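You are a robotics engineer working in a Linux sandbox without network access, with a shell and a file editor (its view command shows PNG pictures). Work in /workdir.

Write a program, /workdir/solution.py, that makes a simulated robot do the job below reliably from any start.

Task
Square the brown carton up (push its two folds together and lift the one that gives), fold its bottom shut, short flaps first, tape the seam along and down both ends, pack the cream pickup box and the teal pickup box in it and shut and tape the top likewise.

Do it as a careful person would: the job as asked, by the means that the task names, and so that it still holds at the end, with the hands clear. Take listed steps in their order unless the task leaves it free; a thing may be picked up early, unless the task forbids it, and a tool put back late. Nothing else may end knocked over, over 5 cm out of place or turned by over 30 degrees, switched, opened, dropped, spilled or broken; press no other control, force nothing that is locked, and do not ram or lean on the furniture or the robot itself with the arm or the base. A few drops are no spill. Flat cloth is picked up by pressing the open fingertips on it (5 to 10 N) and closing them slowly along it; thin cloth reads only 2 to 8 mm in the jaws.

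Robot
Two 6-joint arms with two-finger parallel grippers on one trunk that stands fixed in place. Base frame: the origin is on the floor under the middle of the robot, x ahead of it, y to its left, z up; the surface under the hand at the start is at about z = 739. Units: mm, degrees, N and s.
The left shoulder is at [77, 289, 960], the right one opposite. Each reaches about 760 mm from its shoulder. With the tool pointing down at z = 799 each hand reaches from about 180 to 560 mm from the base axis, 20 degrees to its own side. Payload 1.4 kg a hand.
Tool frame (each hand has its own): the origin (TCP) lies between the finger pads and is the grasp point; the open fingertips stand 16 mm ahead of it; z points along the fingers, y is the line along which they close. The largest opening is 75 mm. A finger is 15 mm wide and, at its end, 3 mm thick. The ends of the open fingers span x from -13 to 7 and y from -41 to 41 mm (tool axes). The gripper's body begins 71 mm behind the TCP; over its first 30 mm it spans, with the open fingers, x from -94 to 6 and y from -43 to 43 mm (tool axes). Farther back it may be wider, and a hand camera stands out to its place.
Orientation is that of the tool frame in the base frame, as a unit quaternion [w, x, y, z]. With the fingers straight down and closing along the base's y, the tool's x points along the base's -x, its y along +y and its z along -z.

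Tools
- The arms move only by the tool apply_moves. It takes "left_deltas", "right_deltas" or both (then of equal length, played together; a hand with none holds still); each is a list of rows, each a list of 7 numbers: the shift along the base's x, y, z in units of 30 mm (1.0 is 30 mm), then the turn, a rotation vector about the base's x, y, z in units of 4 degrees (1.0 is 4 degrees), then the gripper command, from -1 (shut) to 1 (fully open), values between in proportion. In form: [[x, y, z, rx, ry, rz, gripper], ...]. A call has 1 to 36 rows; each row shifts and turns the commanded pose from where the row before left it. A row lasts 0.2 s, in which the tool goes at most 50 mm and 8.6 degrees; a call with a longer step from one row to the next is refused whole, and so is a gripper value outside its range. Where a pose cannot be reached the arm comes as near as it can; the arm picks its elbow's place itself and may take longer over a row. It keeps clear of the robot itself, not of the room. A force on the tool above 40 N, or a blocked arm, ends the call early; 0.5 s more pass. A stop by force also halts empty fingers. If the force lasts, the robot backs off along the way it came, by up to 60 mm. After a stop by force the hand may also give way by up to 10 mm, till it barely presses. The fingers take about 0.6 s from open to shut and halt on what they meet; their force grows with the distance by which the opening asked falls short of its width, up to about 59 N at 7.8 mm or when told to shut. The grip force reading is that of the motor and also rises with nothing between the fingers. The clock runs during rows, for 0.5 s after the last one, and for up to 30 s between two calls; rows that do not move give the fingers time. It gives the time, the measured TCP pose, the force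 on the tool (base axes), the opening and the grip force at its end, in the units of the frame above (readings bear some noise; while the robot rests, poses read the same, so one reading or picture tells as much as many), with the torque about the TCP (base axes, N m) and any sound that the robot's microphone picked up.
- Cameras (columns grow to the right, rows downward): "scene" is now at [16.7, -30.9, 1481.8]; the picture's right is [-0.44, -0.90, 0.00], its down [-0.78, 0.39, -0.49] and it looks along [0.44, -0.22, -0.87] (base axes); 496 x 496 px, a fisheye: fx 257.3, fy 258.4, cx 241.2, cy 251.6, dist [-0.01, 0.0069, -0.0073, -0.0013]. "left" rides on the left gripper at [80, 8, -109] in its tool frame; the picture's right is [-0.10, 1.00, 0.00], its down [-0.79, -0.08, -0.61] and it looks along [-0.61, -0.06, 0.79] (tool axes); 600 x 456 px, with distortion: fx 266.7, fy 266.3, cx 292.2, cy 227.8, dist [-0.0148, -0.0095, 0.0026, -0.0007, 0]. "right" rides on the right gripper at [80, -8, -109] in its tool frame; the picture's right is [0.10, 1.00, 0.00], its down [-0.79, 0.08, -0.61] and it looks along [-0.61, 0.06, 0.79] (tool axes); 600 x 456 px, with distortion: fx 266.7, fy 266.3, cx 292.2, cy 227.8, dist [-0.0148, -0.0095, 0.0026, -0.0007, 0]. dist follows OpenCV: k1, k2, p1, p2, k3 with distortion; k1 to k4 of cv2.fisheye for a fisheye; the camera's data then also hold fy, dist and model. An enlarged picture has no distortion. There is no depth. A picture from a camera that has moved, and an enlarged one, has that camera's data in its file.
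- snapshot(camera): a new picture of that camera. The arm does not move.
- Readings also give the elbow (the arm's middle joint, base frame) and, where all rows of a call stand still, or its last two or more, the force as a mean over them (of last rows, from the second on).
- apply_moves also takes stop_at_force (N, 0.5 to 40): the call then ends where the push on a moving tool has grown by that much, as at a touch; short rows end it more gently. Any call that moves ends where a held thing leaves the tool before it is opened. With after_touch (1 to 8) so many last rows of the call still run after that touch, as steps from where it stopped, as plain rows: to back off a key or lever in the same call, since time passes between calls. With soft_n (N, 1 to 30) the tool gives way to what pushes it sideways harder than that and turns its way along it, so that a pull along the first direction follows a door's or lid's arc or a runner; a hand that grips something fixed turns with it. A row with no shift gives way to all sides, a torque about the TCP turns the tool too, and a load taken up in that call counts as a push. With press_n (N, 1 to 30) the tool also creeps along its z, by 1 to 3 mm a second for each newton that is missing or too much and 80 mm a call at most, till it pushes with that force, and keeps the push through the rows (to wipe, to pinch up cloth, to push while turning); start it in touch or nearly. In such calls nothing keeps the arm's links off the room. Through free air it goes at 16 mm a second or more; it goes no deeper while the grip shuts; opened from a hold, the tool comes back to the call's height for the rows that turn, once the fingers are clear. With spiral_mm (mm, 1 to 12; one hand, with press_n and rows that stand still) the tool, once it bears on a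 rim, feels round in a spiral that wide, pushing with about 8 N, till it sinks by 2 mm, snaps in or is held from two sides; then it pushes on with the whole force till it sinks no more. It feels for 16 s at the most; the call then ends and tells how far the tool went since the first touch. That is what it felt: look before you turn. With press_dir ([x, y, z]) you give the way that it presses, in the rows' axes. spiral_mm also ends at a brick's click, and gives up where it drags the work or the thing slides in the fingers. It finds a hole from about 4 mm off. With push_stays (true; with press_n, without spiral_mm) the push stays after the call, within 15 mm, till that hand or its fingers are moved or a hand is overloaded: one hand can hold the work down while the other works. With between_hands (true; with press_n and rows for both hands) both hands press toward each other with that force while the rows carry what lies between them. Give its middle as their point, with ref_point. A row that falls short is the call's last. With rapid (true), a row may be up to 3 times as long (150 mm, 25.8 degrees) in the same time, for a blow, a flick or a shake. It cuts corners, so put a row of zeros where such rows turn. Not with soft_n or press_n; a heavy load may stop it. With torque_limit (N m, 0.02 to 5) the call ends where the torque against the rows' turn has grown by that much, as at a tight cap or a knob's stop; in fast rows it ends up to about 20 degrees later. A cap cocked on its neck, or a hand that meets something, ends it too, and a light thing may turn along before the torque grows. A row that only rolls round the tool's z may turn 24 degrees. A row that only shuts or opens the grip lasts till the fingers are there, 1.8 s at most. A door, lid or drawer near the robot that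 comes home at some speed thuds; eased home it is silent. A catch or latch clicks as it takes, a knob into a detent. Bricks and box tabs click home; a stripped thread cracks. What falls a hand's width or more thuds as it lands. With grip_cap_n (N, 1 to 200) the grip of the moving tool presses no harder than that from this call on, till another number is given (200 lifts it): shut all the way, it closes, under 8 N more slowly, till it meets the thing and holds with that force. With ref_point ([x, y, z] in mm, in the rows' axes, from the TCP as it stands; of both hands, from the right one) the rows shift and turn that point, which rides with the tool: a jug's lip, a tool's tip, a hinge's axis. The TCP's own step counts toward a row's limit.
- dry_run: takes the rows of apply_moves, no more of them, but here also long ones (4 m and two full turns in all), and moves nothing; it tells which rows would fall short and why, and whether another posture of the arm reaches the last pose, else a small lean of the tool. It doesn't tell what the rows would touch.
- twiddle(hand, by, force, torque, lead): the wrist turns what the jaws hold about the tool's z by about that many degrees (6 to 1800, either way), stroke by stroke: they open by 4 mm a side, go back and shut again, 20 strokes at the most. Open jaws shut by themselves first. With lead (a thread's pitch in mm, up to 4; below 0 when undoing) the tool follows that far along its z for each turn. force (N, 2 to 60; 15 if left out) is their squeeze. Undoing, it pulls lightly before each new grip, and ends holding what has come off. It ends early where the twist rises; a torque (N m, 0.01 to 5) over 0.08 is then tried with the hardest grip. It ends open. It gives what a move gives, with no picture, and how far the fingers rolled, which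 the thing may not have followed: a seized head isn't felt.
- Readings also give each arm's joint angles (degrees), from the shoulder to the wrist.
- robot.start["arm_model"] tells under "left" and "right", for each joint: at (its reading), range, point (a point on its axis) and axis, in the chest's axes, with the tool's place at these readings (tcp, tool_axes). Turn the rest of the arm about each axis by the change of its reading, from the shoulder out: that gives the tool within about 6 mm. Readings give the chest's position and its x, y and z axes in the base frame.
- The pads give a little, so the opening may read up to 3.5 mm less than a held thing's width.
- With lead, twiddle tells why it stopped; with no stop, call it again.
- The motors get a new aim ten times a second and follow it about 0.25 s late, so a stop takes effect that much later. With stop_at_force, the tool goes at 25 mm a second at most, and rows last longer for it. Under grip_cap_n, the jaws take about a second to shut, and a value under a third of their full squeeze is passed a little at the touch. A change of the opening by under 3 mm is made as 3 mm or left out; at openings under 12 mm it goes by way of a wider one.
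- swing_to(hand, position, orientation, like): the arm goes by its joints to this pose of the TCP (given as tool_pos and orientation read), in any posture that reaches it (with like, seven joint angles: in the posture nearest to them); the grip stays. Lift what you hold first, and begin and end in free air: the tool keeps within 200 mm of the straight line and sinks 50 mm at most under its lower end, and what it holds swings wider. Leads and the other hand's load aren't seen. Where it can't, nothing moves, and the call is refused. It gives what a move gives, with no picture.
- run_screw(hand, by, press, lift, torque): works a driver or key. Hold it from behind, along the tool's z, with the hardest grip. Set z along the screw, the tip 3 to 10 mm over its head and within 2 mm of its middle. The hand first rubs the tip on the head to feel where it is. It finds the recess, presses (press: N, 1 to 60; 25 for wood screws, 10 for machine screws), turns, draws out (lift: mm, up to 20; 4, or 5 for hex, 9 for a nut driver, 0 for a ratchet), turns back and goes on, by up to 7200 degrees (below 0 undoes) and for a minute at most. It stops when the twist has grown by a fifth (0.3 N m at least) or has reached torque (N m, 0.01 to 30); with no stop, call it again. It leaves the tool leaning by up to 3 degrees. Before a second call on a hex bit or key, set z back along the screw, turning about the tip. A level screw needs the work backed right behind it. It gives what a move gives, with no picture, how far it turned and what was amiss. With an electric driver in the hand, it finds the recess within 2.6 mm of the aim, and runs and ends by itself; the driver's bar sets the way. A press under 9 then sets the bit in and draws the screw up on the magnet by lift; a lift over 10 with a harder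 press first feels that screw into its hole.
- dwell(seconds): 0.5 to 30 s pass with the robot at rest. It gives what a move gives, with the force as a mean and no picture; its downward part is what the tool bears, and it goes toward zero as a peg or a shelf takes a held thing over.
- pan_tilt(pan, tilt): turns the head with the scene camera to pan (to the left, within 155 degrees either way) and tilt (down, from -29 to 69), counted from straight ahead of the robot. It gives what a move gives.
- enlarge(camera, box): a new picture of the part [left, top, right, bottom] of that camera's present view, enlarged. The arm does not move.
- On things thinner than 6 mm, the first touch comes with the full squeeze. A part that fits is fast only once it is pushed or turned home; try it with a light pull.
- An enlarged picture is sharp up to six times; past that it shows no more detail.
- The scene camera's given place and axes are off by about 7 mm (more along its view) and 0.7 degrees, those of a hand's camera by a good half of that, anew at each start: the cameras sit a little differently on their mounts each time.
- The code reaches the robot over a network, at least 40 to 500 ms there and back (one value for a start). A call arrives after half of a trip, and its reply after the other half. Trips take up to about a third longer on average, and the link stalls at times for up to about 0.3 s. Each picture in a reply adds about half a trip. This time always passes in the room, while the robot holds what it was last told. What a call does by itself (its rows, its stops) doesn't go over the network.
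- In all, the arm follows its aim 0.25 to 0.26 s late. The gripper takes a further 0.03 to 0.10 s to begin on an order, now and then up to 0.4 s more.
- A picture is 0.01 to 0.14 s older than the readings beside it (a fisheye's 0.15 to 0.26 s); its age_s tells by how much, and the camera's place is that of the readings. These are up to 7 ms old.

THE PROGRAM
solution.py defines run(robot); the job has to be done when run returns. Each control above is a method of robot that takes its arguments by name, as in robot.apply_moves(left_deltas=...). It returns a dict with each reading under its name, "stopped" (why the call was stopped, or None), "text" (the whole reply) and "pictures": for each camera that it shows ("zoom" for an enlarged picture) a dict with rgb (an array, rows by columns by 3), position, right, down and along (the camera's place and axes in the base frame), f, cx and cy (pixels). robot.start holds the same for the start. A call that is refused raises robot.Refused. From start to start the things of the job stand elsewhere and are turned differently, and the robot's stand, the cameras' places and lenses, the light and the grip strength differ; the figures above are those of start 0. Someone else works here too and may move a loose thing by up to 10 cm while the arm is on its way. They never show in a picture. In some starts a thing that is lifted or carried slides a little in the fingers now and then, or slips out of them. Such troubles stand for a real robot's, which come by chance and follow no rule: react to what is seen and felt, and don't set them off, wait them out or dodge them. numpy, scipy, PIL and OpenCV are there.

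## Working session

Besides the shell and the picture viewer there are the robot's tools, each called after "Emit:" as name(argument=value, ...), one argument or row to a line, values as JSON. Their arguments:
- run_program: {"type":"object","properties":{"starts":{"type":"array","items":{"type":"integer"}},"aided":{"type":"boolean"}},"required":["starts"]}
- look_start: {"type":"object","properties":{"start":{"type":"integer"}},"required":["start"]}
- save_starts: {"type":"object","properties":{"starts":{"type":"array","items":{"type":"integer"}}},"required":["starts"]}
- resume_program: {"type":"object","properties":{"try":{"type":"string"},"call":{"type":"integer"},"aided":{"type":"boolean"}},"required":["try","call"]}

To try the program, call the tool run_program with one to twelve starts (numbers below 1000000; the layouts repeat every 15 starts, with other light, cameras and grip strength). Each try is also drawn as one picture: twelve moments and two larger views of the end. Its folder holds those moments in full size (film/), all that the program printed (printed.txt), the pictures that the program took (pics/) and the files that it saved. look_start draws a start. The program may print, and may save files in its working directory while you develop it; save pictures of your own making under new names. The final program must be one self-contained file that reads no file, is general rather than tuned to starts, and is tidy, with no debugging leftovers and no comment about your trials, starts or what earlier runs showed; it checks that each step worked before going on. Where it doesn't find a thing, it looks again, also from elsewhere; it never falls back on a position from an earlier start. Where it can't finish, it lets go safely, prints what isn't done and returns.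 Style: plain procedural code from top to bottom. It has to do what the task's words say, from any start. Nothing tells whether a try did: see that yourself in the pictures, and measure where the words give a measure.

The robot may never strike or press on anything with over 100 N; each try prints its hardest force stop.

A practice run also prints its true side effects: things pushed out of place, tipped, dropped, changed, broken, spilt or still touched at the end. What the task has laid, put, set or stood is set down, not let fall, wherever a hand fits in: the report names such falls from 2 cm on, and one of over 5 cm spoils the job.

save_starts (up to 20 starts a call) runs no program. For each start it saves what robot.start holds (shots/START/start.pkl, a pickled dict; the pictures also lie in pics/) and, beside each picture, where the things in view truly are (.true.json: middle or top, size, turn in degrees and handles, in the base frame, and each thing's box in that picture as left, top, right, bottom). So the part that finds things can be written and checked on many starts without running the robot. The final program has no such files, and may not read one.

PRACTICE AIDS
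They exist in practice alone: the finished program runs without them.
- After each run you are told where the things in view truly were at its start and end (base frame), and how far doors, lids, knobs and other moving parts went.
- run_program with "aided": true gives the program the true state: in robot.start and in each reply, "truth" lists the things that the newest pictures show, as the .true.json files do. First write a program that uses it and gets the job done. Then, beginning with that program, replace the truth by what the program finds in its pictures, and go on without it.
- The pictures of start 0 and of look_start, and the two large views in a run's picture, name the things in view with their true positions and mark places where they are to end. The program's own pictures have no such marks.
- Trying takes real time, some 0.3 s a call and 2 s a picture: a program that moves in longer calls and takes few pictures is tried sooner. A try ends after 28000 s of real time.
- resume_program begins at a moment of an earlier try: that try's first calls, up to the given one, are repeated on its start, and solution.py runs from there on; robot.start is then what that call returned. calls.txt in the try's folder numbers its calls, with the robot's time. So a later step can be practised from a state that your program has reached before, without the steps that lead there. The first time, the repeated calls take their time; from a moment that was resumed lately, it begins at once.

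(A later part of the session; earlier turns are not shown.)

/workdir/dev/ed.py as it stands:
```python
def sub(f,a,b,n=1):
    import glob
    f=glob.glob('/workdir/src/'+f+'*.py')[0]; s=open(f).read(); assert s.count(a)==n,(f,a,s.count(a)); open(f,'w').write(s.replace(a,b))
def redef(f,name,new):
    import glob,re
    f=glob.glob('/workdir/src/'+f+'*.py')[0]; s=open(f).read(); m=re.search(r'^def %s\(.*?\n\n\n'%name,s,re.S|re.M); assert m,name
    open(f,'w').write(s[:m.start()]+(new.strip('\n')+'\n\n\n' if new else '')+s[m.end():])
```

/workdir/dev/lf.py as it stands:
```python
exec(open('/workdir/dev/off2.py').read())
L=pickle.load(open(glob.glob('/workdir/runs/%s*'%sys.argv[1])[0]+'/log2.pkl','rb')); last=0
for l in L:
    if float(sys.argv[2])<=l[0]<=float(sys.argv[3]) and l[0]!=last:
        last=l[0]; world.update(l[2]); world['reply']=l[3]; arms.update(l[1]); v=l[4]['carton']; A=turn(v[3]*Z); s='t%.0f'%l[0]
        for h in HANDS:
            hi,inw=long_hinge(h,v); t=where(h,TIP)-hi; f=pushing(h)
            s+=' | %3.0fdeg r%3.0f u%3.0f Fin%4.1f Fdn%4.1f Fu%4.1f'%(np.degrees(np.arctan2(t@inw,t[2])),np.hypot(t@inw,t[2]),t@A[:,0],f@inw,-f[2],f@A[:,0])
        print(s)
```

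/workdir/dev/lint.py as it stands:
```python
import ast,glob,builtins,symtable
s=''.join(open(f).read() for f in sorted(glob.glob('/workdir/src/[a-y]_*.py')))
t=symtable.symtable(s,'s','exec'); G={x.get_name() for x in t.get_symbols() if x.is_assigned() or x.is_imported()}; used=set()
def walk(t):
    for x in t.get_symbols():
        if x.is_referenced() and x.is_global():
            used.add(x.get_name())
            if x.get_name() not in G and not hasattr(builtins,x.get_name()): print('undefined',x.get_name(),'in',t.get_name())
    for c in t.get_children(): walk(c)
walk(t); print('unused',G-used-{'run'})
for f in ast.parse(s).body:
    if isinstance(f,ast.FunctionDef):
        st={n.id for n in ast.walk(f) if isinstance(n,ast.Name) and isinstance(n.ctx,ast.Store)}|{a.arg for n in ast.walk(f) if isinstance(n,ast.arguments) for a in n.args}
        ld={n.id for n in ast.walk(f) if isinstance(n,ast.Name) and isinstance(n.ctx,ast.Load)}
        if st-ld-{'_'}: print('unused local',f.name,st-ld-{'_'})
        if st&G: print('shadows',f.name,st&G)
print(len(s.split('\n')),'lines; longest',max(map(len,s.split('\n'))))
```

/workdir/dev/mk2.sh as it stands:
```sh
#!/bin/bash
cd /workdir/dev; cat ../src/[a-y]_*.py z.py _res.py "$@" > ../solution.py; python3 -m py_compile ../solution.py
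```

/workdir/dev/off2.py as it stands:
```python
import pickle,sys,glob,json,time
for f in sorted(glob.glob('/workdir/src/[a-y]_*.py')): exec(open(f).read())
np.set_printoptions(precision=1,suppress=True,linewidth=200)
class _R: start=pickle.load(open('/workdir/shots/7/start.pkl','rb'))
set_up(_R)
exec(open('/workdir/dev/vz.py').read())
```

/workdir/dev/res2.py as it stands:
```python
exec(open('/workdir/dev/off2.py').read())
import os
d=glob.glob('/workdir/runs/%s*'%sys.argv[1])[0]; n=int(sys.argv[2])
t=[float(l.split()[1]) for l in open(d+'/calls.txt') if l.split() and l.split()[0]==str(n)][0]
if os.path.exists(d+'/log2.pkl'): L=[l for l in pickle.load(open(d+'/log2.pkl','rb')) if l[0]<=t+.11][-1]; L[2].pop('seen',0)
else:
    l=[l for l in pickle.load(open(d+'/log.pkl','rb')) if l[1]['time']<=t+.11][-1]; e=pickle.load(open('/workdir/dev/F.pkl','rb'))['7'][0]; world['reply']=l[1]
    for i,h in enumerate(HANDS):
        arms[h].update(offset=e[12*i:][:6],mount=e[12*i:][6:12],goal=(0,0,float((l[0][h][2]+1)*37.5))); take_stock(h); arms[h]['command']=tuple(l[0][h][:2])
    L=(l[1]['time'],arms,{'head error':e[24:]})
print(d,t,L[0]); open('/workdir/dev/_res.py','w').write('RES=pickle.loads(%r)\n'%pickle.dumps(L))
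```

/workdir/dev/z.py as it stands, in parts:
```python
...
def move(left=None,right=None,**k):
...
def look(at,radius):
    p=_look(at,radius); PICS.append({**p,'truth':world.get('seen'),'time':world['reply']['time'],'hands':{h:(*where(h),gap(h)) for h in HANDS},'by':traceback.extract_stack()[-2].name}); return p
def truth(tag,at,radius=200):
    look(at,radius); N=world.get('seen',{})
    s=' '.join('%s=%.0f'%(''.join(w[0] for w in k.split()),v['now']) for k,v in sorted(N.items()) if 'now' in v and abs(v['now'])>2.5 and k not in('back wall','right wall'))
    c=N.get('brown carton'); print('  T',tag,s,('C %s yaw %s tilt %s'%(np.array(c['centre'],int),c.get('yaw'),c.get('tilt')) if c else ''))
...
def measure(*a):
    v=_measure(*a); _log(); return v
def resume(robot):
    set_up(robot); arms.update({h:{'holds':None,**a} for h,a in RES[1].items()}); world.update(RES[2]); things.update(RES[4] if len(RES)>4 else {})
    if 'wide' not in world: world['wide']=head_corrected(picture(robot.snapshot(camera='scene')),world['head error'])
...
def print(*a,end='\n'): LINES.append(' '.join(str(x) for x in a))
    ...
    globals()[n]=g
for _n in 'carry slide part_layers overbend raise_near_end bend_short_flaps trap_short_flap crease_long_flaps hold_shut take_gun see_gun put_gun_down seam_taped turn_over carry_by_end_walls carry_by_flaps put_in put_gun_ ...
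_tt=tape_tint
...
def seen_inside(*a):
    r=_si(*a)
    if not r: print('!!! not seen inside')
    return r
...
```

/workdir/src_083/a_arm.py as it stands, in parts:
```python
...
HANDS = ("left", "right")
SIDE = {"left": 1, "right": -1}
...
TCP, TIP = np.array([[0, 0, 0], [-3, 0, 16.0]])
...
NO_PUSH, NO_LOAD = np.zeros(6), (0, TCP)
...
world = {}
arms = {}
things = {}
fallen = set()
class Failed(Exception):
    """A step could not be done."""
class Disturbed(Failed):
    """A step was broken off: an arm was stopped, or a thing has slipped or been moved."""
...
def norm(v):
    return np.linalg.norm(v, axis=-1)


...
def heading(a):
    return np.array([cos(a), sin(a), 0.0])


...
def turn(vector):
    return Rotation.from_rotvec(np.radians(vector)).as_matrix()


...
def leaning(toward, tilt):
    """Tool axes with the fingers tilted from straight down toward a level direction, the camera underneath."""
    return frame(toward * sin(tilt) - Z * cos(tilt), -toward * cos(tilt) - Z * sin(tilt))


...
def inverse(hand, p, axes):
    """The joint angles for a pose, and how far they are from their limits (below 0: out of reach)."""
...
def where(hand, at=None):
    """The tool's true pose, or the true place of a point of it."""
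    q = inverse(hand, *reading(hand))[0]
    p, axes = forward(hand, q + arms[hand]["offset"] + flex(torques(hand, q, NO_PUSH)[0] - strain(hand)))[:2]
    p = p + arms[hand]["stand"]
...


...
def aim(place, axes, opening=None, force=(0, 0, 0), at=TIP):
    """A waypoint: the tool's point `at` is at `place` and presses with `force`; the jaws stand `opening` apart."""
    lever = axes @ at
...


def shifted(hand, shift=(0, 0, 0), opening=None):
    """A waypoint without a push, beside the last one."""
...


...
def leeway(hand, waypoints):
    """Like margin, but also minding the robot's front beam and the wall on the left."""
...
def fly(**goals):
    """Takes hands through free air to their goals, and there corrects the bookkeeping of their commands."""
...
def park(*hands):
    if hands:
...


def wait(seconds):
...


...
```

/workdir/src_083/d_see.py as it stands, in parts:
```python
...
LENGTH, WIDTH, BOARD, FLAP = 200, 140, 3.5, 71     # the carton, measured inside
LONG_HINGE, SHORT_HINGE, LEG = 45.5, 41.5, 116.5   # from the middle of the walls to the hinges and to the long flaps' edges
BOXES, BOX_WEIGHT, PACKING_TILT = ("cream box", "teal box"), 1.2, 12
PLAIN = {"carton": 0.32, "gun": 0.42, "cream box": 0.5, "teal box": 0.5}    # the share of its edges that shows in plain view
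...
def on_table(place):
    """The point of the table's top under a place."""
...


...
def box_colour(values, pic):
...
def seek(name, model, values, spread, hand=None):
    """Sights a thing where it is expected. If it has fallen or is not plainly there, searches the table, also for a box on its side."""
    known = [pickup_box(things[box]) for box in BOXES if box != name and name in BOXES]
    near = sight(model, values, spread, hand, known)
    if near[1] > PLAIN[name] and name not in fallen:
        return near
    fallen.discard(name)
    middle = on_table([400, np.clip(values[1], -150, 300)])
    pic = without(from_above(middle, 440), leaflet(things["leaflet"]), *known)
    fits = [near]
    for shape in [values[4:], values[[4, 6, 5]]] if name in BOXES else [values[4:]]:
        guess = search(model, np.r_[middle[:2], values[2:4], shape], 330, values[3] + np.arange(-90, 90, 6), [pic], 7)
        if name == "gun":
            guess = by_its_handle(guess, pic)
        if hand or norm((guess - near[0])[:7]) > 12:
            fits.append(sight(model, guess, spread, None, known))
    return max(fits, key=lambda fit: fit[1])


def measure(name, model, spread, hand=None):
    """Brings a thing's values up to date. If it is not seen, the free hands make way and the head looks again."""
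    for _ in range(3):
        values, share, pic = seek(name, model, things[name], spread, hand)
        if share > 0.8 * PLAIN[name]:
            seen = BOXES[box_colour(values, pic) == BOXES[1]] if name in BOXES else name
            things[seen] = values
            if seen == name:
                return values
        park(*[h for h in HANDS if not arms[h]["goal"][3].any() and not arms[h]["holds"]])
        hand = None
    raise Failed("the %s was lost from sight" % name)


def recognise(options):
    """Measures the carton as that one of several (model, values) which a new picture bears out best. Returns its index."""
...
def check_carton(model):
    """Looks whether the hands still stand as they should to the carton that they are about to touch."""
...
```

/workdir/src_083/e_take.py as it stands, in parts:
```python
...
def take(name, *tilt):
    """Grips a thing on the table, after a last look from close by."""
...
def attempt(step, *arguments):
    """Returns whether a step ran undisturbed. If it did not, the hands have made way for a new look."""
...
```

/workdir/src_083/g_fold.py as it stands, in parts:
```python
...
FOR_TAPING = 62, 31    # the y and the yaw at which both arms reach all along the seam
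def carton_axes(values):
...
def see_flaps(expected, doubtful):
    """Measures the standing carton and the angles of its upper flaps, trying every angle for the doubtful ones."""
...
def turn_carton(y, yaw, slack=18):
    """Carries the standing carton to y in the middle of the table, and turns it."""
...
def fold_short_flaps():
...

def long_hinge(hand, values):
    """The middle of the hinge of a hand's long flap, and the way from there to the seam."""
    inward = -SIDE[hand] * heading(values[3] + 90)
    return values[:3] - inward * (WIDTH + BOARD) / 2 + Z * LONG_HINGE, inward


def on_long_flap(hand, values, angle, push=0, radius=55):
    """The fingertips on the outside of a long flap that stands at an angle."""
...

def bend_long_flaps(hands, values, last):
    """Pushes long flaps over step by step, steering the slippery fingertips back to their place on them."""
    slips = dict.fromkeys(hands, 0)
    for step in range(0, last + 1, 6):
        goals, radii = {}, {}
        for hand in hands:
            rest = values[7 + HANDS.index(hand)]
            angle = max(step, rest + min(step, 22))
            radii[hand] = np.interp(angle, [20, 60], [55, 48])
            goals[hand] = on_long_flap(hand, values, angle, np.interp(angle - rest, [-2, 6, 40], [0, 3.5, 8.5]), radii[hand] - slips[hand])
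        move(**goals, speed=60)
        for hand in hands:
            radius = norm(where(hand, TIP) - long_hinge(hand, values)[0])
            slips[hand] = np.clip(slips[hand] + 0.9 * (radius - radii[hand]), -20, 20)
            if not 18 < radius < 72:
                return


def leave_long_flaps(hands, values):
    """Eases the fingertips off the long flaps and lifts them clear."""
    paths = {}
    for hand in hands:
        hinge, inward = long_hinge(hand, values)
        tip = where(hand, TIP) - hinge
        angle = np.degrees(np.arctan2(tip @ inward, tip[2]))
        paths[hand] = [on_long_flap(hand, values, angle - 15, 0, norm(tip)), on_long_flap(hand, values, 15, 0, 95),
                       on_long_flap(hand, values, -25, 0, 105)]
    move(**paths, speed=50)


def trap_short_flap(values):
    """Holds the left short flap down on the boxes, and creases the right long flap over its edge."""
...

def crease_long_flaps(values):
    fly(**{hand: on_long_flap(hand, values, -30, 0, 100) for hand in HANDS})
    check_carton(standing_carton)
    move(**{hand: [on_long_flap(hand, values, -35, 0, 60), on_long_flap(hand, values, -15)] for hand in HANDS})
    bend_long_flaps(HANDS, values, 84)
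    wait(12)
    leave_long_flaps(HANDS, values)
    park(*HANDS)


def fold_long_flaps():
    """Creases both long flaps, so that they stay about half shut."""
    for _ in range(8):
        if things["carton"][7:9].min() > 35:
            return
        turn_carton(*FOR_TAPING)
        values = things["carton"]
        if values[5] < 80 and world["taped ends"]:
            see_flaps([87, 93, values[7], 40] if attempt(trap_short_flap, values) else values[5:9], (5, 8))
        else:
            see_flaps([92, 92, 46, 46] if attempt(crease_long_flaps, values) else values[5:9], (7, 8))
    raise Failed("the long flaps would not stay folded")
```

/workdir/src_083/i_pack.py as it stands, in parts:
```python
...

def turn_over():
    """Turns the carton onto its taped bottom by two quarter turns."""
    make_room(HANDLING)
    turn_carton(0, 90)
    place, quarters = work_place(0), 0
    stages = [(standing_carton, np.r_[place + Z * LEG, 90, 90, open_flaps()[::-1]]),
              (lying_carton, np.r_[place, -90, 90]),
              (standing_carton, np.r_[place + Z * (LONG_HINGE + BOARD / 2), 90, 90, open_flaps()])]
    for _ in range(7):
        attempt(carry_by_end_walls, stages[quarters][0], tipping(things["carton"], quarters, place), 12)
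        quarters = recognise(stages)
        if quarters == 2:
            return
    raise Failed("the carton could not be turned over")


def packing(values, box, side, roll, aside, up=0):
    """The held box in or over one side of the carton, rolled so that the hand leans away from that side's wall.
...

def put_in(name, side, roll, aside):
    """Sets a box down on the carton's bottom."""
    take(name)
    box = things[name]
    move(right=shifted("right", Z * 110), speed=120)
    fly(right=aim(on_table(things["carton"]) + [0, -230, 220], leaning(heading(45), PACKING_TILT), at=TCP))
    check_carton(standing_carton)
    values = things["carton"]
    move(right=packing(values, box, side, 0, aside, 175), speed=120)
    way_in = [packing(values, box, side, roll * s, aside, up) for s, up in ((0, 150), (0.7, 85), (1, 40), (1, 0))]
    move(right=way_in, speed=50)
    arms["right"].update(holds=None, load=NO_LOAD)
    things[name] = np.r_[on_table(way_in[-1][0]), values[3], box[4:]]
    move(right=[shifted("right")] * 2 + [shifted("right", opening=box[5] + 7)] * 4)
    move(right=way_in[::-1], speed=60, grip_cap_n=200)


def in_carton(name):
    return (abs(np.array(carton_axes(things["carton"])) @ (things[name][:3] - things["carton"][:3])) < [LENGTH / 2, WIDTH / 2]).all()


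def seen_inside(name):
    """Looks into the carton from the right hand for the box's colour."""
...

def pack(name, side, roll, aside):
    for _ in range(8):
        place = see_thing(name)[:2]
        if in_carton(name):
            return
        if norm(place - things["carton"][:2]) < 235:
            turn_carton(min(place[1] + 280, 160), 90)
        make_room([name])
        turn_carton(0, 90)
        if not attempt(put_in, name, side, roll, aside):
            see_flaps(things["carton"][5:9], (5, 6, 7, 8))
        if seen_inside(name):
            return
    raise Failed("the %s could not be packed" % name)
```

```bash
cd /workdir/dev; cat ed.py; cat > _e.py <<'E'
from ed import *
redef('d','measure','''def measure(name, model, spread, hand=None):
    """Brings a thing's values up to date. If it is not seen, or might be the other box, the free hands make way and the head looks again."""
    for tries in range(4):
        values, share, pic = seek(name, model, things[name], spread, hand)
        in_doubt = name in BOXES and (name in fallen or norm((values - things[name])[:2]) > 15)
        if share > 0.8 * PLAIN[name] and (tries or not in_doubt):
            seen = BOXES[box_colour(values, pic) == BOXES[1]] if in_doubt else name
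            things[seen] = values
            fallen.discard(seen)
            if seen == name:
                return values
        park(*[h for h in HANDS if not arms[h]["goal"][3].any() and not arms[h]["holds"]])
        hand = None
    raise Failed("the %s was lost from sight" % name)
''')
sub('d','    fallen.discard(name)\n    middle','    middle')
redef('g','carry_by_flaps','''def astride_short_flap(hand, line, opening, up=0):
    along, across = carton_axes(line)
    return aim(line[:3] + along * SIDE[hand] * (LENGTH + BOARD) / 2 + Z * (85 + up), leaning(-across, 30), opening, at=TCP)


def carry_by_flaps(lines):
    """Takes the carton by its upright short flaps; while it is open at both ends, a squeeze would fold it flat again."""
    fly(**{hand: astride_short_flap(hand, lines[0], 40, 65) for hand in HANDS})
    check_carton(standing_carton)
    steps = [(lines[0], 40)] + [(line, 0) for line in lines[:1] * 4 + lines] + [(lines[-1], 40)] * 4 + [(lines[-1], 40, 65)]
    move(**{hand: [astride_short_flap(hand, *step) for step in steps] for hand in HANDS}, speed=60)
    park(*HANDS)
''')
redef('g','bend_long_flaps','''def bend_long_flaps(hands, values, first, last, slips):
    """Pushes long flaps over step by step, steering the slippery fingertips back to their place on them."""
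    if not first:
        move(**{hand: [on_long_flap(hand, values, -35, 0, 60), on_long_flap(hand, values, -15)] for hand in hands})
    for step in range(first, last + 1, 6):
        goals, radii = {}, {}
        for hand in hands:
            rest = values[7 + HANDS.index(hand)]
            angle = max(step, rest + min(step, 22))
            radii[hand] = np.interp(angle, [20, 60], [55, 48])
            goals[hand] = on_long_flap(hand, values, angle, np.interp(angle - rest, [-2, 6, 40], [0, 3.5, 8.5]), radii[hand] - slips[hand])
        move(**goals, speed=60)
        for hand in hands:
            radius = norm(where(hand, TIP) - long_hinge(hand, values)[0])
            slips[hand] = np.clip(slips[hand] + 0.9 * (radius - radii[hand]), -20, 20)
            if not 18 < radius < 72:
                return
''')
redef('g','leave_long_flaps','''def leave_long_flaps(values):
    """Eases the fingertips off the long flaps and lifts them clear."""
    paths = {}
    for hand in HANDS:
        hinge, inward = long_hinge(hand, values)
        tip = where(hand, TIP) - hinge
        angle = np.degrees(np.arctan2(tip @ inward, tip[2]))
        paths[hand] = [on_long_flap(hand, values, angle - 15, 0, norm(tip)), on_long_flap(hand, values, 15, 0, 95),
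                       on_long_flap(hand, values, -25, 0, 105)]
    move(**paths, speed=50)
''')
redef('g','trap_short_flap','''def trap_short_flap(values, slips):
    """Holds the left short flap down, first on the boxes and then level, till the right hand has its long flap over it."""
    along, across = carton_axes(values)

    def on_boxes(up, push=0):
        return aim(on_table(values) + along * 44 + across * 21 + Z * (42 + up), leaning(along, 0), 0, -Z * push)

    fly(left=on_boxes(160), right=on_long_flap("right", values, -30, 0, 100))
    check_carton(standing_carton)
    move(left=[on_boxes(*step) for step in ((90,), (60, 2), (20, 4), (0, 4))], speed=60)
    bears_at = max(0, where("left")[0][2] - on_boxes(0)[0][2])
    move(left=on_boxes(bears_at, 14))
    bend_long_flaps(["right"], values, 0, 42, slips)
    move(left=[on_boxes(bears_at, 3), on_boxes(42, 2)], speed=60)
    bend_long_flaps(["right"], values, 48, 66, slips)
    move(left=on_boxes(160), speed=100)
    fly(left=on_long_flap("left", values, -30, 0, 100))
''')
redef('g','crease_long_flaps','''def crease_long_flaps(values):
    slips = dict.fromkeys(HANDS, 0)
    if world["taped ends"] and values[7:9].sum() < 40:
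        trap_short_flap(values, slips)
        bend_long_flaps(["left"], values, 0, 66, slips)
    else:
        fly(**{hand: on_long_flap(hand, values, -30, 0, 100) for hand in HANDS})
        check_carton(standing_carton)
        bend_long_flaps(HANDS, values, 0, 66, slips)
    bend_long_flaps(HANDS, values, 72, 84, slips)
    wait(12)
    leave_long_flaps(values)
    park(*HANDS)
''')
redef('g','fold_long_flaps','''def fold_long_flaps():
    """Creases both long flaps, so that they stay about half shut."""
    for _ in range(8):
        if things["carton"][7:9].min() > 35:
            return
        turn_carton(*FOR_TAPING)
        values = things["carton"]
        see_flaps([92, 92, 46, 46] if attempt(crease_long_flaps, values) else values[5:9], (7, 8))
    raise Failed("the long flaps would not stay folded")
''')
sub('i','def pack(name, side, roll, aside):','''def settle_boxes():
    """Lifts the carton's right end by its flap, so that a box that has fallen in slides out of that flap's way."""
    values = things["carton"]
    along, across = carton_axes(values)
    edge = on_table(values) + along * (LENGTH / 2 + BOARD)
    p, axes = astride_short_flap("right", values, 0)[:2]
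    turns = [turn(angle * across) for angle in (0, 0, 0, 0, 9, 18, 27, 36, 42, 42, 42, 42, 36, 27, 18, 9, 0)]
    fly(right=astride_short_flap("right", values, 40, 65))
    check_carton(standing_carton)
    move(right=astride_short_flap("right", values, 40), speed=80, grip_cap_n=200)
    move(right=[aim(edge + tipped @ (p - edge), tipped @ axes, 0, at=TCP) for tipped in turns], speed=50)
    move(right=[astride_short_flap("right", values, 40)] * 4 + [astride_short_flap("right", values, 40, 65)])
    park("right")


def pack(name, side, roll, aside):''')
E
python3 _e.py; python3 lint.py; sed -i 's/ put_in put_gun_back/ put_in settle_boxes put_gun_back/' z.py
cat > f18.py <<'E'
def boxes(tag):
    look(things['carton'][:3],200); N=world['seen']; print(tag,[(k[:4],v.get('centre'),v.get('yaw'),v.get('tilt')) for k,v in N.items() if 'pickup box' in k or k=='brown carton'])
def main(robot):
    resume(robot); boxes('before'); settle_boxes(); boxes('after'); see_flaps(things["carton"][5:9], (6,)); seen_inside('teal box')
    fold_short_flaps(); fold_long_flaps(); truth('',things['carton'][:3],150)
E
python3 res2.py 081_start13 331; ./mk2.sh f18.py
```

```text
def sub(f,a,b,n=1):
    import glob
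    f=glob.glob('/workdir/src/'+f+'*.py')[0]; s=open(f).read(); assert s.count(a)==n,(f,a,s.count(a)); open(f,'w').write(s.replace(a,b))
def redef(f,name,new):
    import glob,re
    f=glob.glob('/workdir/src/'+f+'*.py')[0]; s=open(f).read(); m=re.search(r'^def %s\(.*?\n\n\n'%name,s,re.S|re.M); assert m,name
    open(f,'w').write(s[:m.start()]+(new.strip('\n')+'\n\n\n' if new else '')+s[m.end():])
unused {'settle_boxes'}
1764 lines; longest 166
/workdir/runs/081_start13 669.6 669.6
```

Emit:
resume_program(
  try="081_start13",
  call=331,
  aided=true,
)

```text
start 13: the program ran to its end; ended at 971 s after 154 calls; force stops 0; side effects: none; picture: runs/084_start13/film.png
truly, at the start (base frame, mm): brown carton middle [457.0, 133.0, 735.0], turned -88.0 degrees; cream pickup box middle [262.0, -175.0, 751.0], turned 126.0 degrees; brown carton inside top [417.0, 132.0, 807.0], turned -88.0 degrees; teal pickup box middle [430.0, -233.0, 751.0], turned -36.0 degrees; red tape gun middle [407.0, 404.0, 762.0], turned -18.0 degrees; brown carton right bottom flap middle [384.0, -39.0, 737.0], turned to -0.0 degrees (shut 90.0, open 0.0); brown carton back bottom flap middle [380.0, -9.0, 744.0], turned to 0.0 degrees (shut 90.0, open 0.0); brown carton right wall middle [462.0, -37.0, 737.0], turned to 2.0 degrees (shut 90.0, open 0.0); brown carton back wall middle [461.0, -7.0, 744.0], turned to 178.0 degrees (shut 90.0, open 0.0); brown carton back top flap middle [542.0, -5.0, 744.0], turned to 0.0 degrees (shut 90.0, open 0.0); green jack plug middle [517.0, -456.0, 775.0], turned -88.0 degrees; brown carton front bottom flap middle [376.0, 131.0, 735.0], turned to 0.0 degrees (shut 90.0, open 0.0); yellow jack plug middle [519.0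, -516.0, 775.0], turned -88.0 degrees; brown carton left bottom flap middle [379.0, 161.0, 741.0], turned to 0.0 degrees (shut 90.0, open 0.0); brown carton left wall middle [456.0, 163.0, 741.0], turned to 2.0 degrees (shut 90.0, open 0.0); brown carton front top flap middle [538.0, 135.0, 735.0], turned to 0.0 degrees (shut 90.0, open 0.0)
truly, at the end (base frame, mm): brown carton middle [424.0, 1.0, 781.0], turned -146.0 degrees; cream pickup box middle [428.0, 42.0, 758.0], turned -148.0 degrees; brown carton inside top [384.0, 61.0, 741.0], turned -146.0 degrees; red tape gun middle [354.0, 427.0, 762.0], turned -25.0 degrees; green jack plug middle [517.0, -456.0, 775.0], turned -88.0 degrees; brown carton back top flap middle [361.0, 98.0, 848.0], turned to 52.6 degrees (shut 90.0, open 0.0); yellow jack plug middle [519.0, -516.0, 775.0], turned -88.0 degrees; brown carton left top flap middle [439.0, 98.0, 824.0], turned to 87.5 degrees (shut 90.0, open 0.0); brown carton back wall middle [345.0, 121.0, 781.0], turned to 89.4 degrees (shut 90.0, open 0.0); red jack plug middle [521.0, -576.0, 775.0], turned -88.0 degrees; brown carton left wall middle [469.0, 118.0, 781.0], turned to 90.6 degrees (shut 90.0, open 0.0); brown carton front top flap middle [409.0, 23.0, 850.0], turned to 47.6 degrees (shut 90.0, open 0.0); brown carton left bottom flap middle [439.0, 98.0, 739.0], turned to 89.7 degrees (shut 90.0, open 0.0); brown carton back bottom flap middle [365.0, 92.0, 735.0], turned to 90.0 degrees (shut 90.0, open 0.0); brown carton right top flap middle [329.0, 24.0, 820.0], turned to 93.4 degrees (shut 90.0, open 0.0); brown carton right wall middle [300.0, 4.0, 781.0], turned to 90.6 degrees (shut 90.0, open 0.0)
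truly, parts that move: brown carton right bottom flap turns from 90 (shut) to 0 (open) degrees: -0 at the start, -0 to 168.8 on the way, 89.9 at the end; brown carton back bottom flap turns from 90 (shut) to 0 (open) degrees: 0 at the start, -1.2 to 90.5 on the way, 90 at the end; brown carton right wall turns from 90 (shut) to 0 (open) degrees: 2 at the start, 2 to 135 on the way, 90.6 at the end; brown carton back wall turns from 90 (shut) to 0 (open) degrees: 178 at the start, 45 to 178 on the way, 89.4 at the end; brown carton back top flap turns from 90 (shut) to 0 (open) degrees: 0 at the start, 0 to 90.4 on the way, 52.6 at the end; brown carton front bottom flap turns from 90 (shut) to 0 (open) degrees: 0 at the start, 0 to 90.5 on the way, 90 at the end; brown carton left bottom flap turns from 90 (shut) to 0 (open) degrees: 0 at the start, 0 to 168.5 on the way, 89.7 at the end; brown carton left wall turns from 90 (shut) to 0 (open) degrees: 2 at the start, 2 to 135 on the way, 90.6 at the end
[]
```

```bash
cd /workdir/dev; sed 's/bbf=[0-9]* //; s/[flr]bf=[0-9]* \?//g; s/standing_ //' ../runs/084_start13/lines.txt | cut -c1-230 | awk '!/^t/||NR%2'; t=$(grep "crease_long" ../runs/084_start13/lines.txt | head -1 | sed 's/> t//; s/ .*//'); python3 lf.py 084_start13 $((t+8)) $((t+55)) | awk 'NR%2' | sed 's/ u[ -]*[0-9]*//g; s/ Fu[ -]*[0-9.]*//g'
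```

```text
before [('brow', [447.0, 7.0, 781.0], -94.0, 90), ('crea', [415.0, 29.0, 758.0], -95.0, 3), ('teal', [329.0, 28.0, 767.0], 91.0, 90)]
> t670 settle_boxes 
t672 #1 366 17 776 86 88 -2 -2 5 -0 89 93 87 90 0.36 lw=92 
!!! reach (-73, 'right', 8, array([ 60.,  67.,  21., 117., -45.,  63.])) [('g', 1841), ('settle_boxes', 1699)]
after [('brow', [442.0, 17.0, 781.0], -91.0, 90), ('crea', [409.0, 47.0, 758.0], -94.0, 4), ('teal', [321.0, 48.0, 766.0], 91.0, 91)]
t691 #4 361 24 776 89 88 -1 -1 5 -3 89 93 87 91 0.37 lw=92
> t702 bend_short_flaps 
t706 #6 361 24 776 89 88 -1 -1 5 -3 89 93 87 91 0.36 lw=92 
t724 #8 361 24 776 89 88 65 89 5 -3 89 93 86 91 0.41 ltf=65 lw=92 rtf=94
> t724 carry_by_end_walls 
t731 #9 361 24 776 89 88 65 100 5 -3 89 93 87 90 0.40 ltf=65 lw=92 rtf=94
> t747 crease_long_flaps 
> t747 trap_short_flap 
t752 #11 382 61 776 32 88 65 94 2 0 89 93 87 92 0.39 ltf=65 lw=92 rtf=94
t816 #14 371 46 776 36 88 86 92 2 2 90 92 86 91 0.35 ltf=68 lw=92 rtf=94
> t816 carry_by_end_walls 
t825 #15 371 46 776 36 88 86 92 2 2 89 92 86 91 0.36 ltf=68 lw=92 rtf=94
> t837 crease_long_flaps 
> t837 trap_short_flap 
t842 #17 377 63 776 33 88 86 92 2 1 89 91 86 92 0.36 ltf=68 lw=92 rtf=94
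t905 #19 363 78 776 23 89 91 92 52 24 89 91 87 92 0.48 btf=51 ftf=25 ltf=87 lw=91 rtf=93
> t905 carry_by_end_walls 
t912 #20 363 78 776 23 89 90 92 52 24 89 91 87 92 0.46 btf=51 ftf=25 ltf=87 lw=91 rtf=93
> t925 crease_long_flaps 
t967 #23 375 64 776 34 89 91 91 54 47 90 92 87 92 0.50 btf=53 ftf=48 ltf=88 lw=91 rtf=93
  T  btf=53 ftf=48 ltf=88 lw=91 rtf=93 C [424   1 781] yaw -146.0 tilt 90
t757 | 117deg r 57 Fin 2.5 Fdn12.5 | -33deg r 99 Fin-0.2 Fdn-0.0
t760 | 116deg r 56 Fin 0.4 Fdn13.2 | -23deg r 50 Fin-0.1 Fdn-0.3
t762 | 116deg r 56 Fin 0.4 Fdn13.2 |   4deg r 54 Fin 3.2 Fdn 1.0
t764 | 117deg r 56 Fin 0.4 Fdn13.2 |  12deg r 54 Fin 6.1 Fdn 2.1
t765 | 125deg r 44 Fin 1.8 Fdn14.2 |  39deg r 47 Fin 5.4 Fdn 1.3
t767 | 132deg r 37 Fin 2.6 Fdn14.4 |  71deg r 42 Fin 5.5 Fdn 0.8
t770 | 114deg r 40 Fin 1.7 Fdn-0.5 |  84deg r 52 Fin 2.2 Fdn 0.4
t772 | 114deg r 40 Fin 1.7 Fdn-0.5 | 107deg r 45 Fin-0.5 Fdn-0.6
t774 |  26deg r117 Fin-0.1 Fdn-1.3 | 113deg r 43 Fin-0.2 Fdn 0.3
t780 |  -9deg r 76 Fin 8.3 Fdn 7.7 | 135deg r 26 Fin 4.3 Fdn 5.7
t782 | -14deg r 45 Fin12.4 Fdn 2.4 | 136deg r 26 Fin 4.3 Fdn 5.9
t784 |  -5deg r 38 Fin13.6 Fdn 2.1 | 136deg r 25 Fin 4.4 Fdn 5.9
t786 |   2deg r 30 Fin13.3 Fdn 4.0 | 136deg r 25 Fin 4.6 Fdn 6.2
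t787 |   2deg r 19 Fin12.6 Fdn 5.5 | 137deg r 25 Fin 4.6 Fdn 6.2
t789 |  -6deg r 18 Fin17.4 Fdn16.2 | 143deg r 23 Fin 5.6 Fdn 7.7
t791 | -17deg r 20 Fin18.9 Fdn22.7 | 144deg r 22 Fin 5.6 Fdn 7.8
t793 | -18deg r 18 Fin20.0 Fdn27.7 | 144deg r 23 Fin 5.8 Fdn12.9
```

```bash
cd /workdir/dev; cat > _e.py <<'E'
from ed import *
sub('g','leaning(-across, 30), opening, at=TCP)','leaning(-across, 48), opening, at=TCP)')
redef('g','long_hinge','''def long_hinge(hand, values):
    """The point of the hinge at which a hand works on its long flap, and the way from there to the seam."""
    along, inward = heading(values[3]), -SIDE[hand] * heading(values[3] + 90)
    return values[:3] + along * 44 * world["taped ends"] - inward * (WIDTH + BOARD) / 2 + Z * LONG_HINGE, inward
''')
redef('g','bend_long_flaps','''def bend_long_flaps(hands, values, step, slips, **goals):
    """Pushes long flaps over by one more step, and notes in `slips` how to steer the slippery fingertips back to their place."""
    if not step:
        move(**{hand: [on_long_flap(hand, values, -35, 0, 60), on_long_flap(hand, values, -15)] for hand in hands})
    radii = {}
    for hand in hands:
        rest = values[7 + HANDS.index(hand)]
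        angle = max(step, rest + min(step, 22))
        radii[hand] = np.interp(angle, [20, 60], [55, 48])
        goals[hand] = on_long_flap(hand, values, angle, np.interp(angle - rest, [-2, 6, 40], [0, 3.5, 8.5]), radii[hand] - slips[hand])
    move(**goals, speed=60)
    for hand in hands:
        radius = norm(where(hand, TIP) - long_hinge(hand, values)[0])
        slips[hand] = np.clip(slips[hand] + 0.9 * (radius - radii[hand]), -20, 20)
        if not 22 < radius < 72:
            raise Disturbed("the fingertips have slid off a long flap")
''')
redef('g','trap_short_flap','''def trap_short_flap(values, slips):
    """Folds the right long flap over the left short one. One left finger holds that down, the other backs the carton up."""
    hinge, inward = long_hinge("left", values)
    axes = leaning(heading(values[3]), 0)

    def astride(up, out, push=0):
        return aim(hinge + Z * up - inward * out, axes, 44, inward * push - Z * (up < 0), TIP - 22 * inward @ axes)

    fly(left=astride(110, 22), right=on_long_flap("right", values, -30, 0, 100))
    check_carton(standing_carton)
    move(left=[astride(-8, 22), astride(-8, 3)], speed=60)
    for step in range(0, 66, 6):
        bend_long_flaps(["right"], values, step, slips, left=astride(-8, 2, np.interp(step, [0, 12, 36, 60], [1, 5, 5, 1])))
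    move(left=[astride(-8, 12), astride(110, 22)], speed=100)
    fly(left=on_long_flap("left", values, -30, 0, 100))
''')
redef('g','crease_long_flaps','''def crease_long_flaps(values):
    slips, one_by_one = dict.fromkeys(HANDS, 0), world["taped ends"] and values[7] < 12
    if one_by_one:
        trap_short_flap(values, slips)
    else:
        fly(**{hand: on_long_flap(hand, values, -30, 0, 100) for hand in HANDS})
        check_carton(standing_carton)
    for step in range(0, 90, 6):
        bend_long_flaps(["left"] if one_by_one and step < 66 else HANDS, values, step, slips)
    wait(12)
    leave_long_flaps(values)
    park(*HANDS)
''')
E
python3 _e.py; cat > t10.py <<'E'
exec(open('/workdir/dev/off2.py').read())
world['wall']=(Y*560,Y); world['table']=np.array([0,0,739.]); world['taped ends']=1
for mx in (350,380):
    v=np.array([mx,62,739+47.,31]); al,ac=carton_axes(v)
    for h in HANDS: print(mx,h,[round(leeway(h,[on_long_flap(h,v,*a)])) for a in ((-30,0,100),(-35,0,60),(0,),(20,),(45,),(84,))],inverse(h,*on_long_flap(h,v,84)[:2])[0].round())
    hinge,inward=long_hinge('left',v); axes=leaning(al,0)
    print([inverse('left',*aim(hinge+Z*up-inward*2,axes,44,at=TIP-22*inward@axes)[:2])[0].round() for up in (-8,110)])
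    for y in (0,18,-40):
      v=np.array([mx,y,739+47.,90]); al,ac=carton_axes(v); edge=on_table(v)+al*103.5; p,axes=astride_short_flap('right',v,0)[:2]
      for k in (1,.6):
        w=[aim(edge+turn(a*ac)@(p-edge),turn(k*a*ac)@axes,0,at=TCP) for a in (0,20,35,40)]
        print('  settle',y,k,[round(leeway('right',[x])) for x in w],inverse('right',*w[-1][:2])[0].round())
E
python3 t10.py
```

```text
350 left [35, 29, 21, 22, 37, 45] [-22.  10. 130.   8. -29.  39.]
350 right [44, 45, 37, 40, 54, 62] [ 41.  32.  99.  14.  26. -32.]
[array([-24.,  28., 103.,  49.,   0., -55.]), array([-24.,  21.,  84.,  74.,   0., -55.])]
  settle 0 1 [23, 23, 12, -4] [ 65.  52.  44.  92. -59.  52.]
  settle 0 0.6 [23, 23, 23, 20] [ 63.  35.  68.  68. -52.  48.]
  settle 18 1 [23, 23, 6, -16] [ 66.  63.  23. 104. -59.  53.]
  settle 18 0.6 [23, 23, 23, 15] [ 64.  40.  60.  73. -52.  50.]
  settle -40 1 [23, 23, 22, 9] [ 63.  39.  67.  79. -59.  47.]
  settle -40 0.6 [23, 23, 23, 23] [ 61.  26.  83.  60. -51.  44.]
380 left [37, 35, 27, 29, 44, 52] [-20.  16. 123.  11. -30.  41.]
380 right [43, 44, 36, 38, 52, 61] [ 38.  37.  91.  18.  27. -34.]
[array([-22.,  33.,  94.,  53.,   0., -53.]), array([-22.,  28.,  75.,  77.,   0., -53.])]
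  settle 0 1 [38, 38, 16, -2] [ 62.  55.  39.  90. -59.  45.]
  settle 0 0.6 [38, 38, 33, 23] [ 60.  38.  64.  65. -51.  43.]
  settle 18 1 [38, 38, 10, -6] [ 63.  64.  21. 100. -59.  47.]
  settle 18 0.6 [38, 38, 29, 18] [ 61.  43.  55.  70. -51.  45.]
  settle -40 1 [35, 38, 26, 13] [ 60.  41.  64.  75. -59.  41.]
  settle -40 0.6 [35, 38, 38, 32] [ 57.  28.  80.  56. -51.  39.]
```

```bash
cd /workdir/dev; cat > _e.py <<'E'
from ed import *
redef('i','settle_boxes','''def settle_boxes():
    """Lifts the carton's right end by its flap, so that a box that lies astray slides out of that flap's way."""
    values = things["carton"]
    along, across = carton_axes(values)
    edge = on_table(values) + along * (LENGTH / 2 + BOARD)
    p, axes = astride_short_flap("right", values, 0)[:2]
    way_up = [aim(edge + turn(a * across) @ (p - edge), turn(0.6 * a * across) @ axes, 0, at=TCP) for a in (0, 0, 0, 0, 12, 24, 38, 38)]
    fly(right=astride_short_flap("right", values, 40, 65))
    check_carton(standing_carton)
    move(right=astride_short_flap("right", values, 40), speed=80, grip_cap_n=200)
    move(right=way_up + way_up[:2:-1], speed=40)
    move(right=[astride_short_flap("right", values, 40)] * 4 + [astride_short_flap("right", values, 40, 65)])
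    park("right")
''')
redef('i','put_in','''def put_in(name, side, roll, aside):
    """Sets a box down on the carton's bottom, or on the other box if that lies in its way."""
    take(name)
    box = things[name]
    move(right=shifted("right", Z * 110), speed=120)
    fly(right=aim(on_table(things["carton"]) + [0, -230, 220], leaning(heading(45), PACKING_TILT), at=TCP))
    check_carton(standing_carton)
    values = things["carton"]
    move(right=packing(values, box, side, 0, aside, 175), speed=120)
    way_in = [packing(values, box, side, roll * s, aside, up) for s, up in ((0, 150), (0.7, 85), (1, 40))]
    move(right=way_in, speed=50)
    for up in (26, 13, 0):
        goal = packing(values, box, side, roll, aside, up)
        move(right=goal, speed=50)
        if where("right")[0][2] > goal[0][2] + 9:
            world["boxes astray"] = True
            break
    arms["right"].update(holds=None, load=NO_LOAD)
    things[name] = np.r_[on_table(goal[0]), values[3], box[4:]]
    move(right=[shifted("right")] * 2 + [shifted("right", opening=box[5] + 7)] * 4)
    move(right=way_in[::-1], speed=60, grip_cap_n=200)
''')
sub('i','''            see_flaps(things["carton"][5:9], (5, 6, 7, 8))
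        if seen_inside(name):
            return''','''            see_flaps(things["carton"][5:9], (5, 6, 7, 8))
        if seen_inside(name):
            world["boxes astray"] |= name in fallen
            return''')
sub('j','''    turn_over()
    pack("cream box", -1, 18, 29)
    pack("teal box", 1, 14, 24)
''','''    turn_over()
    world["boxes astray"] = False
    pack("cream box", -1, 18, 29)
    pack("teal box", 1, 14, 24)
    if world["boxes astray"]:
        attempt(settle_boxes)
        see_flaps(things["carton"][5:9], (6,))
''')
E
python3 _e.py; python3 lint.py; ./mk2.sh f18.py
cat > cl.sh <<'E'
#!/bin/bash
# compact carton log
sed 's/bbf=[0-9]* //; s/[flr]bf=[0-9]* \?//g; s/standing_ //; s/lw=[0-9]* //' /workdir/runs/$1/lines.txt | grep -v "^R \|heard" | awk '/^t/{l=$1" "$3" "$4" "$6" | "$8" "$9" "$10" "$11" | "$17" "$18" "$19" "$20; next} {if(l)print "   "l; l=""; print substr($0,1,190)} END{if(l)print l}'
E
chmod +x cl.sh
```

```text
unused set()
1771 lines; longest 166
```

Emit:
resume_program(
  try="081_start13",
  call=331,
  aided=true,
)

```text
start 13: the program ran to its end; ended at 814 s after 70 calls; force stops 0; side effects: none; picture: runs/085_start13/film.png
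truly, at the start (base frame, mm): brown carton middle [457.0, 133.0, 735.0], turned -88.0 degrees; cream pickup box middle [262.0, -175.0, 751.0], turned 126.0 degrees; brown carton inside top [417.0, 132.0, 807.0], turned -88.0 degrees; teal pickup box middle [430.0, -233.0, 751.0], turned -36.0 degrees; red tape gun middle [407.0, 404.0, 762.0], turned -18.0 degrees; brown carton right bottom flap middle [384.0, -39.0, 737.0], turned to -0.0 degrees (shut 90.0, open 0.0); brown carton back bottom flap middle [380.0, -9.0, 744.0], turned to 0.0 degrees (shut 90.0, open 0.0); brown carton right wall middle [462.0, -37.0, 737.0], turned to 2.0 degrees (shut 90.0, open 0.0); brown carton back wall middle [461.0, -7.0, 744.0], turned to 178.0 degrees (shut 90.0, open 0.0); brown carton back top flap middle [542.0, -5.0, 744.0], turned to 0.0 degrees (shut 90.0, open 0.0); green jack plug middle [517.0, -456.0, 775.0], turned -88.0 degrees; brown carton front bottom flap middle [376.0, 131.0, 735.0], turned to 0.0 degrees (shut 90.0, open 0.0); yellow jack plug middle [519.0, -516.0, 775.0], turned -88.0 degrees; brown carton left bottom flap middle [379.0, 161.0, 741.0], turned to 0.0 degrees (shut 90.0, open 0.0); brown carton left wall middle [456.0, 163.0, 741.0], turned to 2.0 degrees (shut 90.0, open 0.0); brown carton front top flap middle [538.0, 135.0, 735.0], turned to 0.0 degrees (shut 90.0, open 0.0)
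truly, at the end (base frame, mm): brown carton middle [427.0, -5.0, 781.0], turned -148.0 degrees; cream pickup box middle [454.0, 48.0, 758.0], turned -151.0 degrees; red tape gun middle [354.0, 427.0, 762.0], turned -25.0 degrees; green jack plug middle [517.0, -456.0, 775.0], turned -88.0 degrees; brown carton back top flap middle [369.0, 99.0, 852.0], turned to 44.9 degrees (shut 90.0, open 0.0); yellow jack plug middle [519.0, -516.0, 775.0], turned -88.0 degrees; brown carton left top flap middle [447.0, 93.0, 824.0], turned to 88.3 degrees (shut 90.0, open 0.0); brown carton back wall middle [356.0, 120.0, 781.0], turned to 87.9 degrees (shut 90.0, open 0.0); red jack plug middle [521.0, -576.0, 775.0], turned -88.0 degrees; brown carton left wall middle [478.0, 111.0, 781.0], turned to 92.1 degrees (shut 90.0, open 0.0); brown carton front top flap middle [412.0, 19.0, 848.0], turned to 53.1 degrees (shut 90.0, open 0.0); brown carton right top flap middle [336.0, 22.0, 820.0], turned to 93.4 degrees (shut 90.0, open 0.0); brown carton left bottom flap middle [447.0, 93.0, 739.0], turned to 89.7 degrees (shut 90.0, open 0.0); brown carton right wall middle [304.0, 5.0, 781.0], turned to 92.1 degrees (shut 90.0, open 0.0); brown carton front bottom flap middle [408.0, 26.0, 735.0], turned to 90.0 degrees (shut 90.0, open 0.0); brown carton right bottom flap middle [336.0, 22.0, 739.0], turned to 89.9 degrees (shut 90.0, open 0.0)
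truly, parts that move: brown carton right bottom flap turns from 90 (shut) to 0 (open) degrees: -0 at the start, -0 to 90 on the way, 89.9 at the end; brown carton back bottom flap turns from 90 (shut) to 0 (open) degrees: 0 at the start, 0 to 90 on the way, 90 at the end; brown carton right wall turns from 90 (shut) to 0 (open) degrees: 2 at the start, 2 to 92.1 on the way, 92.1 at the end; brown carton back wall turns from 90 (shut) to 0 (open) degrees: 178 at the start, 87.9 to 178 on the way, 87.9 at the end; brown carton back top flap turns from 90 (shut) to 0 (open) degrees: 0 at the start, 0 to 78.1 on the way, 44.9 at the end; brown carton front bottom flap turns from 90 (shut) to 0 (open) degrees: 0 at the start, 0 to 90.3 on the way, 90 at the end; brown carton left bottom flap turns from 90 (shut) to 0 (open) degrees: 0 at the start, 0 to 89.9 on the way, 89.7 at the end; brown carton left wall turns from 90 (shut) to 0 (open) degrees: 2 at the start, 2 to 92.1 on the way, 92.1 at the end
[]
```

```bash
cd /workdir/dev; ./cl.sh 085_start13; t=$(grep "crease_long" ../runs/085_start13/lines.txt | head -1 | sed 's/> t//; s/ .*//'); python3 lf.py 085_start13 $((t+8)) $((t+52)) | awk 'NR%2' | sed 's/ Fu[ -]*[0-9.]*//g'
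```

```text
before [('brow', [447.0, 7.0, 781.0], -94.0, 90), ('crea', [415.0, 29.0, 758.0], -95.0, 3), ('teal', [329.0, 28.0, 767.0], 91.0, 90)]
> t670 settle_boxes 
   t672 366 17 86 | -2 -1 5 -0 |    
after [('brow', [440.0, 17.0, 781.0], -91.0, 90), ('crea', [411.0, 68.0, 759.0], -93.0, 0), ('teal', [323.0, 73.0, 767.0], 86.0, 90)]
   t692 359 23 89 | -1 -0 5 -3 |    
> t703 bend_short_flaps 
   t725 359 23 89 | 65 91 5 -3 | ltf=66 rtf=94  
> t725 carry_by_end_walls 
   t747 381 63 32 | 65 93 1 1 | ltf=66 rtf=93  
> t747 crease_long_flaps 
> t747 trap_short_flap 
   t809 382 61 32 | 89 92 46 52 | btf=45 ftf=53 ltf=88 rtf=93
  T  btf=45 ftf=53 ltf=88 rtf=93 C [427  -5 781] yaw -148.0 tilt 90
t756 | 126deg r 13 u -5 Fin 1.0 Fdn 1.6 | -32deg r 99 u -2 Fin-0.2 Fdn-0.7
t759 | 110deg r 22 u -5 Fin 1.4 Fdn 1.1 |   0deg r 55 u -1 Fin-0.1 Fdn-1.1
t760 | 112deg r 20 u -4 Fin 5.4 Fdn 1.0 |   8deg r 55 u -1 Fin 4.6 Fdn 0.9
t762 | 112deg r 20 u -4 Fin 5.4 Fdn 1.0 |  16deg r 55 u  1 Fin 6.8 Fdn 2.7
t764 | 112deg r 20 u -4 Fin 5.4 Fdn 1.0 |  26deg r 54 u  2 Fin 7.4 Fdn 4.4
t766 | 111deg r 20 u -4 Fin 3.4 Fdn 1.3 |  44deg r 53 u  2 Fin 4.7 Fdn 5.6
t768 | 110deg r 22 u -5 Fin 1.3 Fdn 1.0 |  59deg r 53 u  3 Fin 1.8 Fdn 5.9
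t774 | -33deg r101 u  0 Fin 0.0 Fdn-0.1 |  59deg r 53 u  3 Fin 1.7 Fdn 5.7
t776 |  -2deg r 55 u -2 Fin-0.4 Fdn-0.5 |  59deg r 53 u  3 Fin 1.7 Fdn 5.6
t778 |   9deg r 55 u -0 Fin 3.4 Fdn 0.4 |  59deg r 53 u  3 Fin 1.7 Fdn 5.7
t780 |  19deg r 58 u  1 Fin 5.4 Fdn 2.0 |  59deg r 50 u  2 Fin 1.8 Fdn 4.8
t782 |  30deg r 54 u  0 Fin 6.4 Fdn 4.5 |  59deg r 50 u  2 Fin 1.9 Fdn 4.6
t783 |  43deg r 54 u  0 Fin 4.0 Fdn 5.3 |  59deg r 50 u  2 Fin 1.9 Fdn 4.6
t785 |  54deg r 55 u -1 Fin 1.2 Fdn 6.0 |  59deg r 50 u  2 Fin 1.9 Fdn 4.6
t787 |  60deg r 53 u  0 Fin-1.1 Fdn 7.2 |  71deg r 49 u  2 Fin-0.5 Fdn 5.6
t789 |  69deg r 49 u  1 Fin-3.8 Fdn 6.2 |  77deg r 47 u  1 Fin-1.7 Fdn 7.3
```

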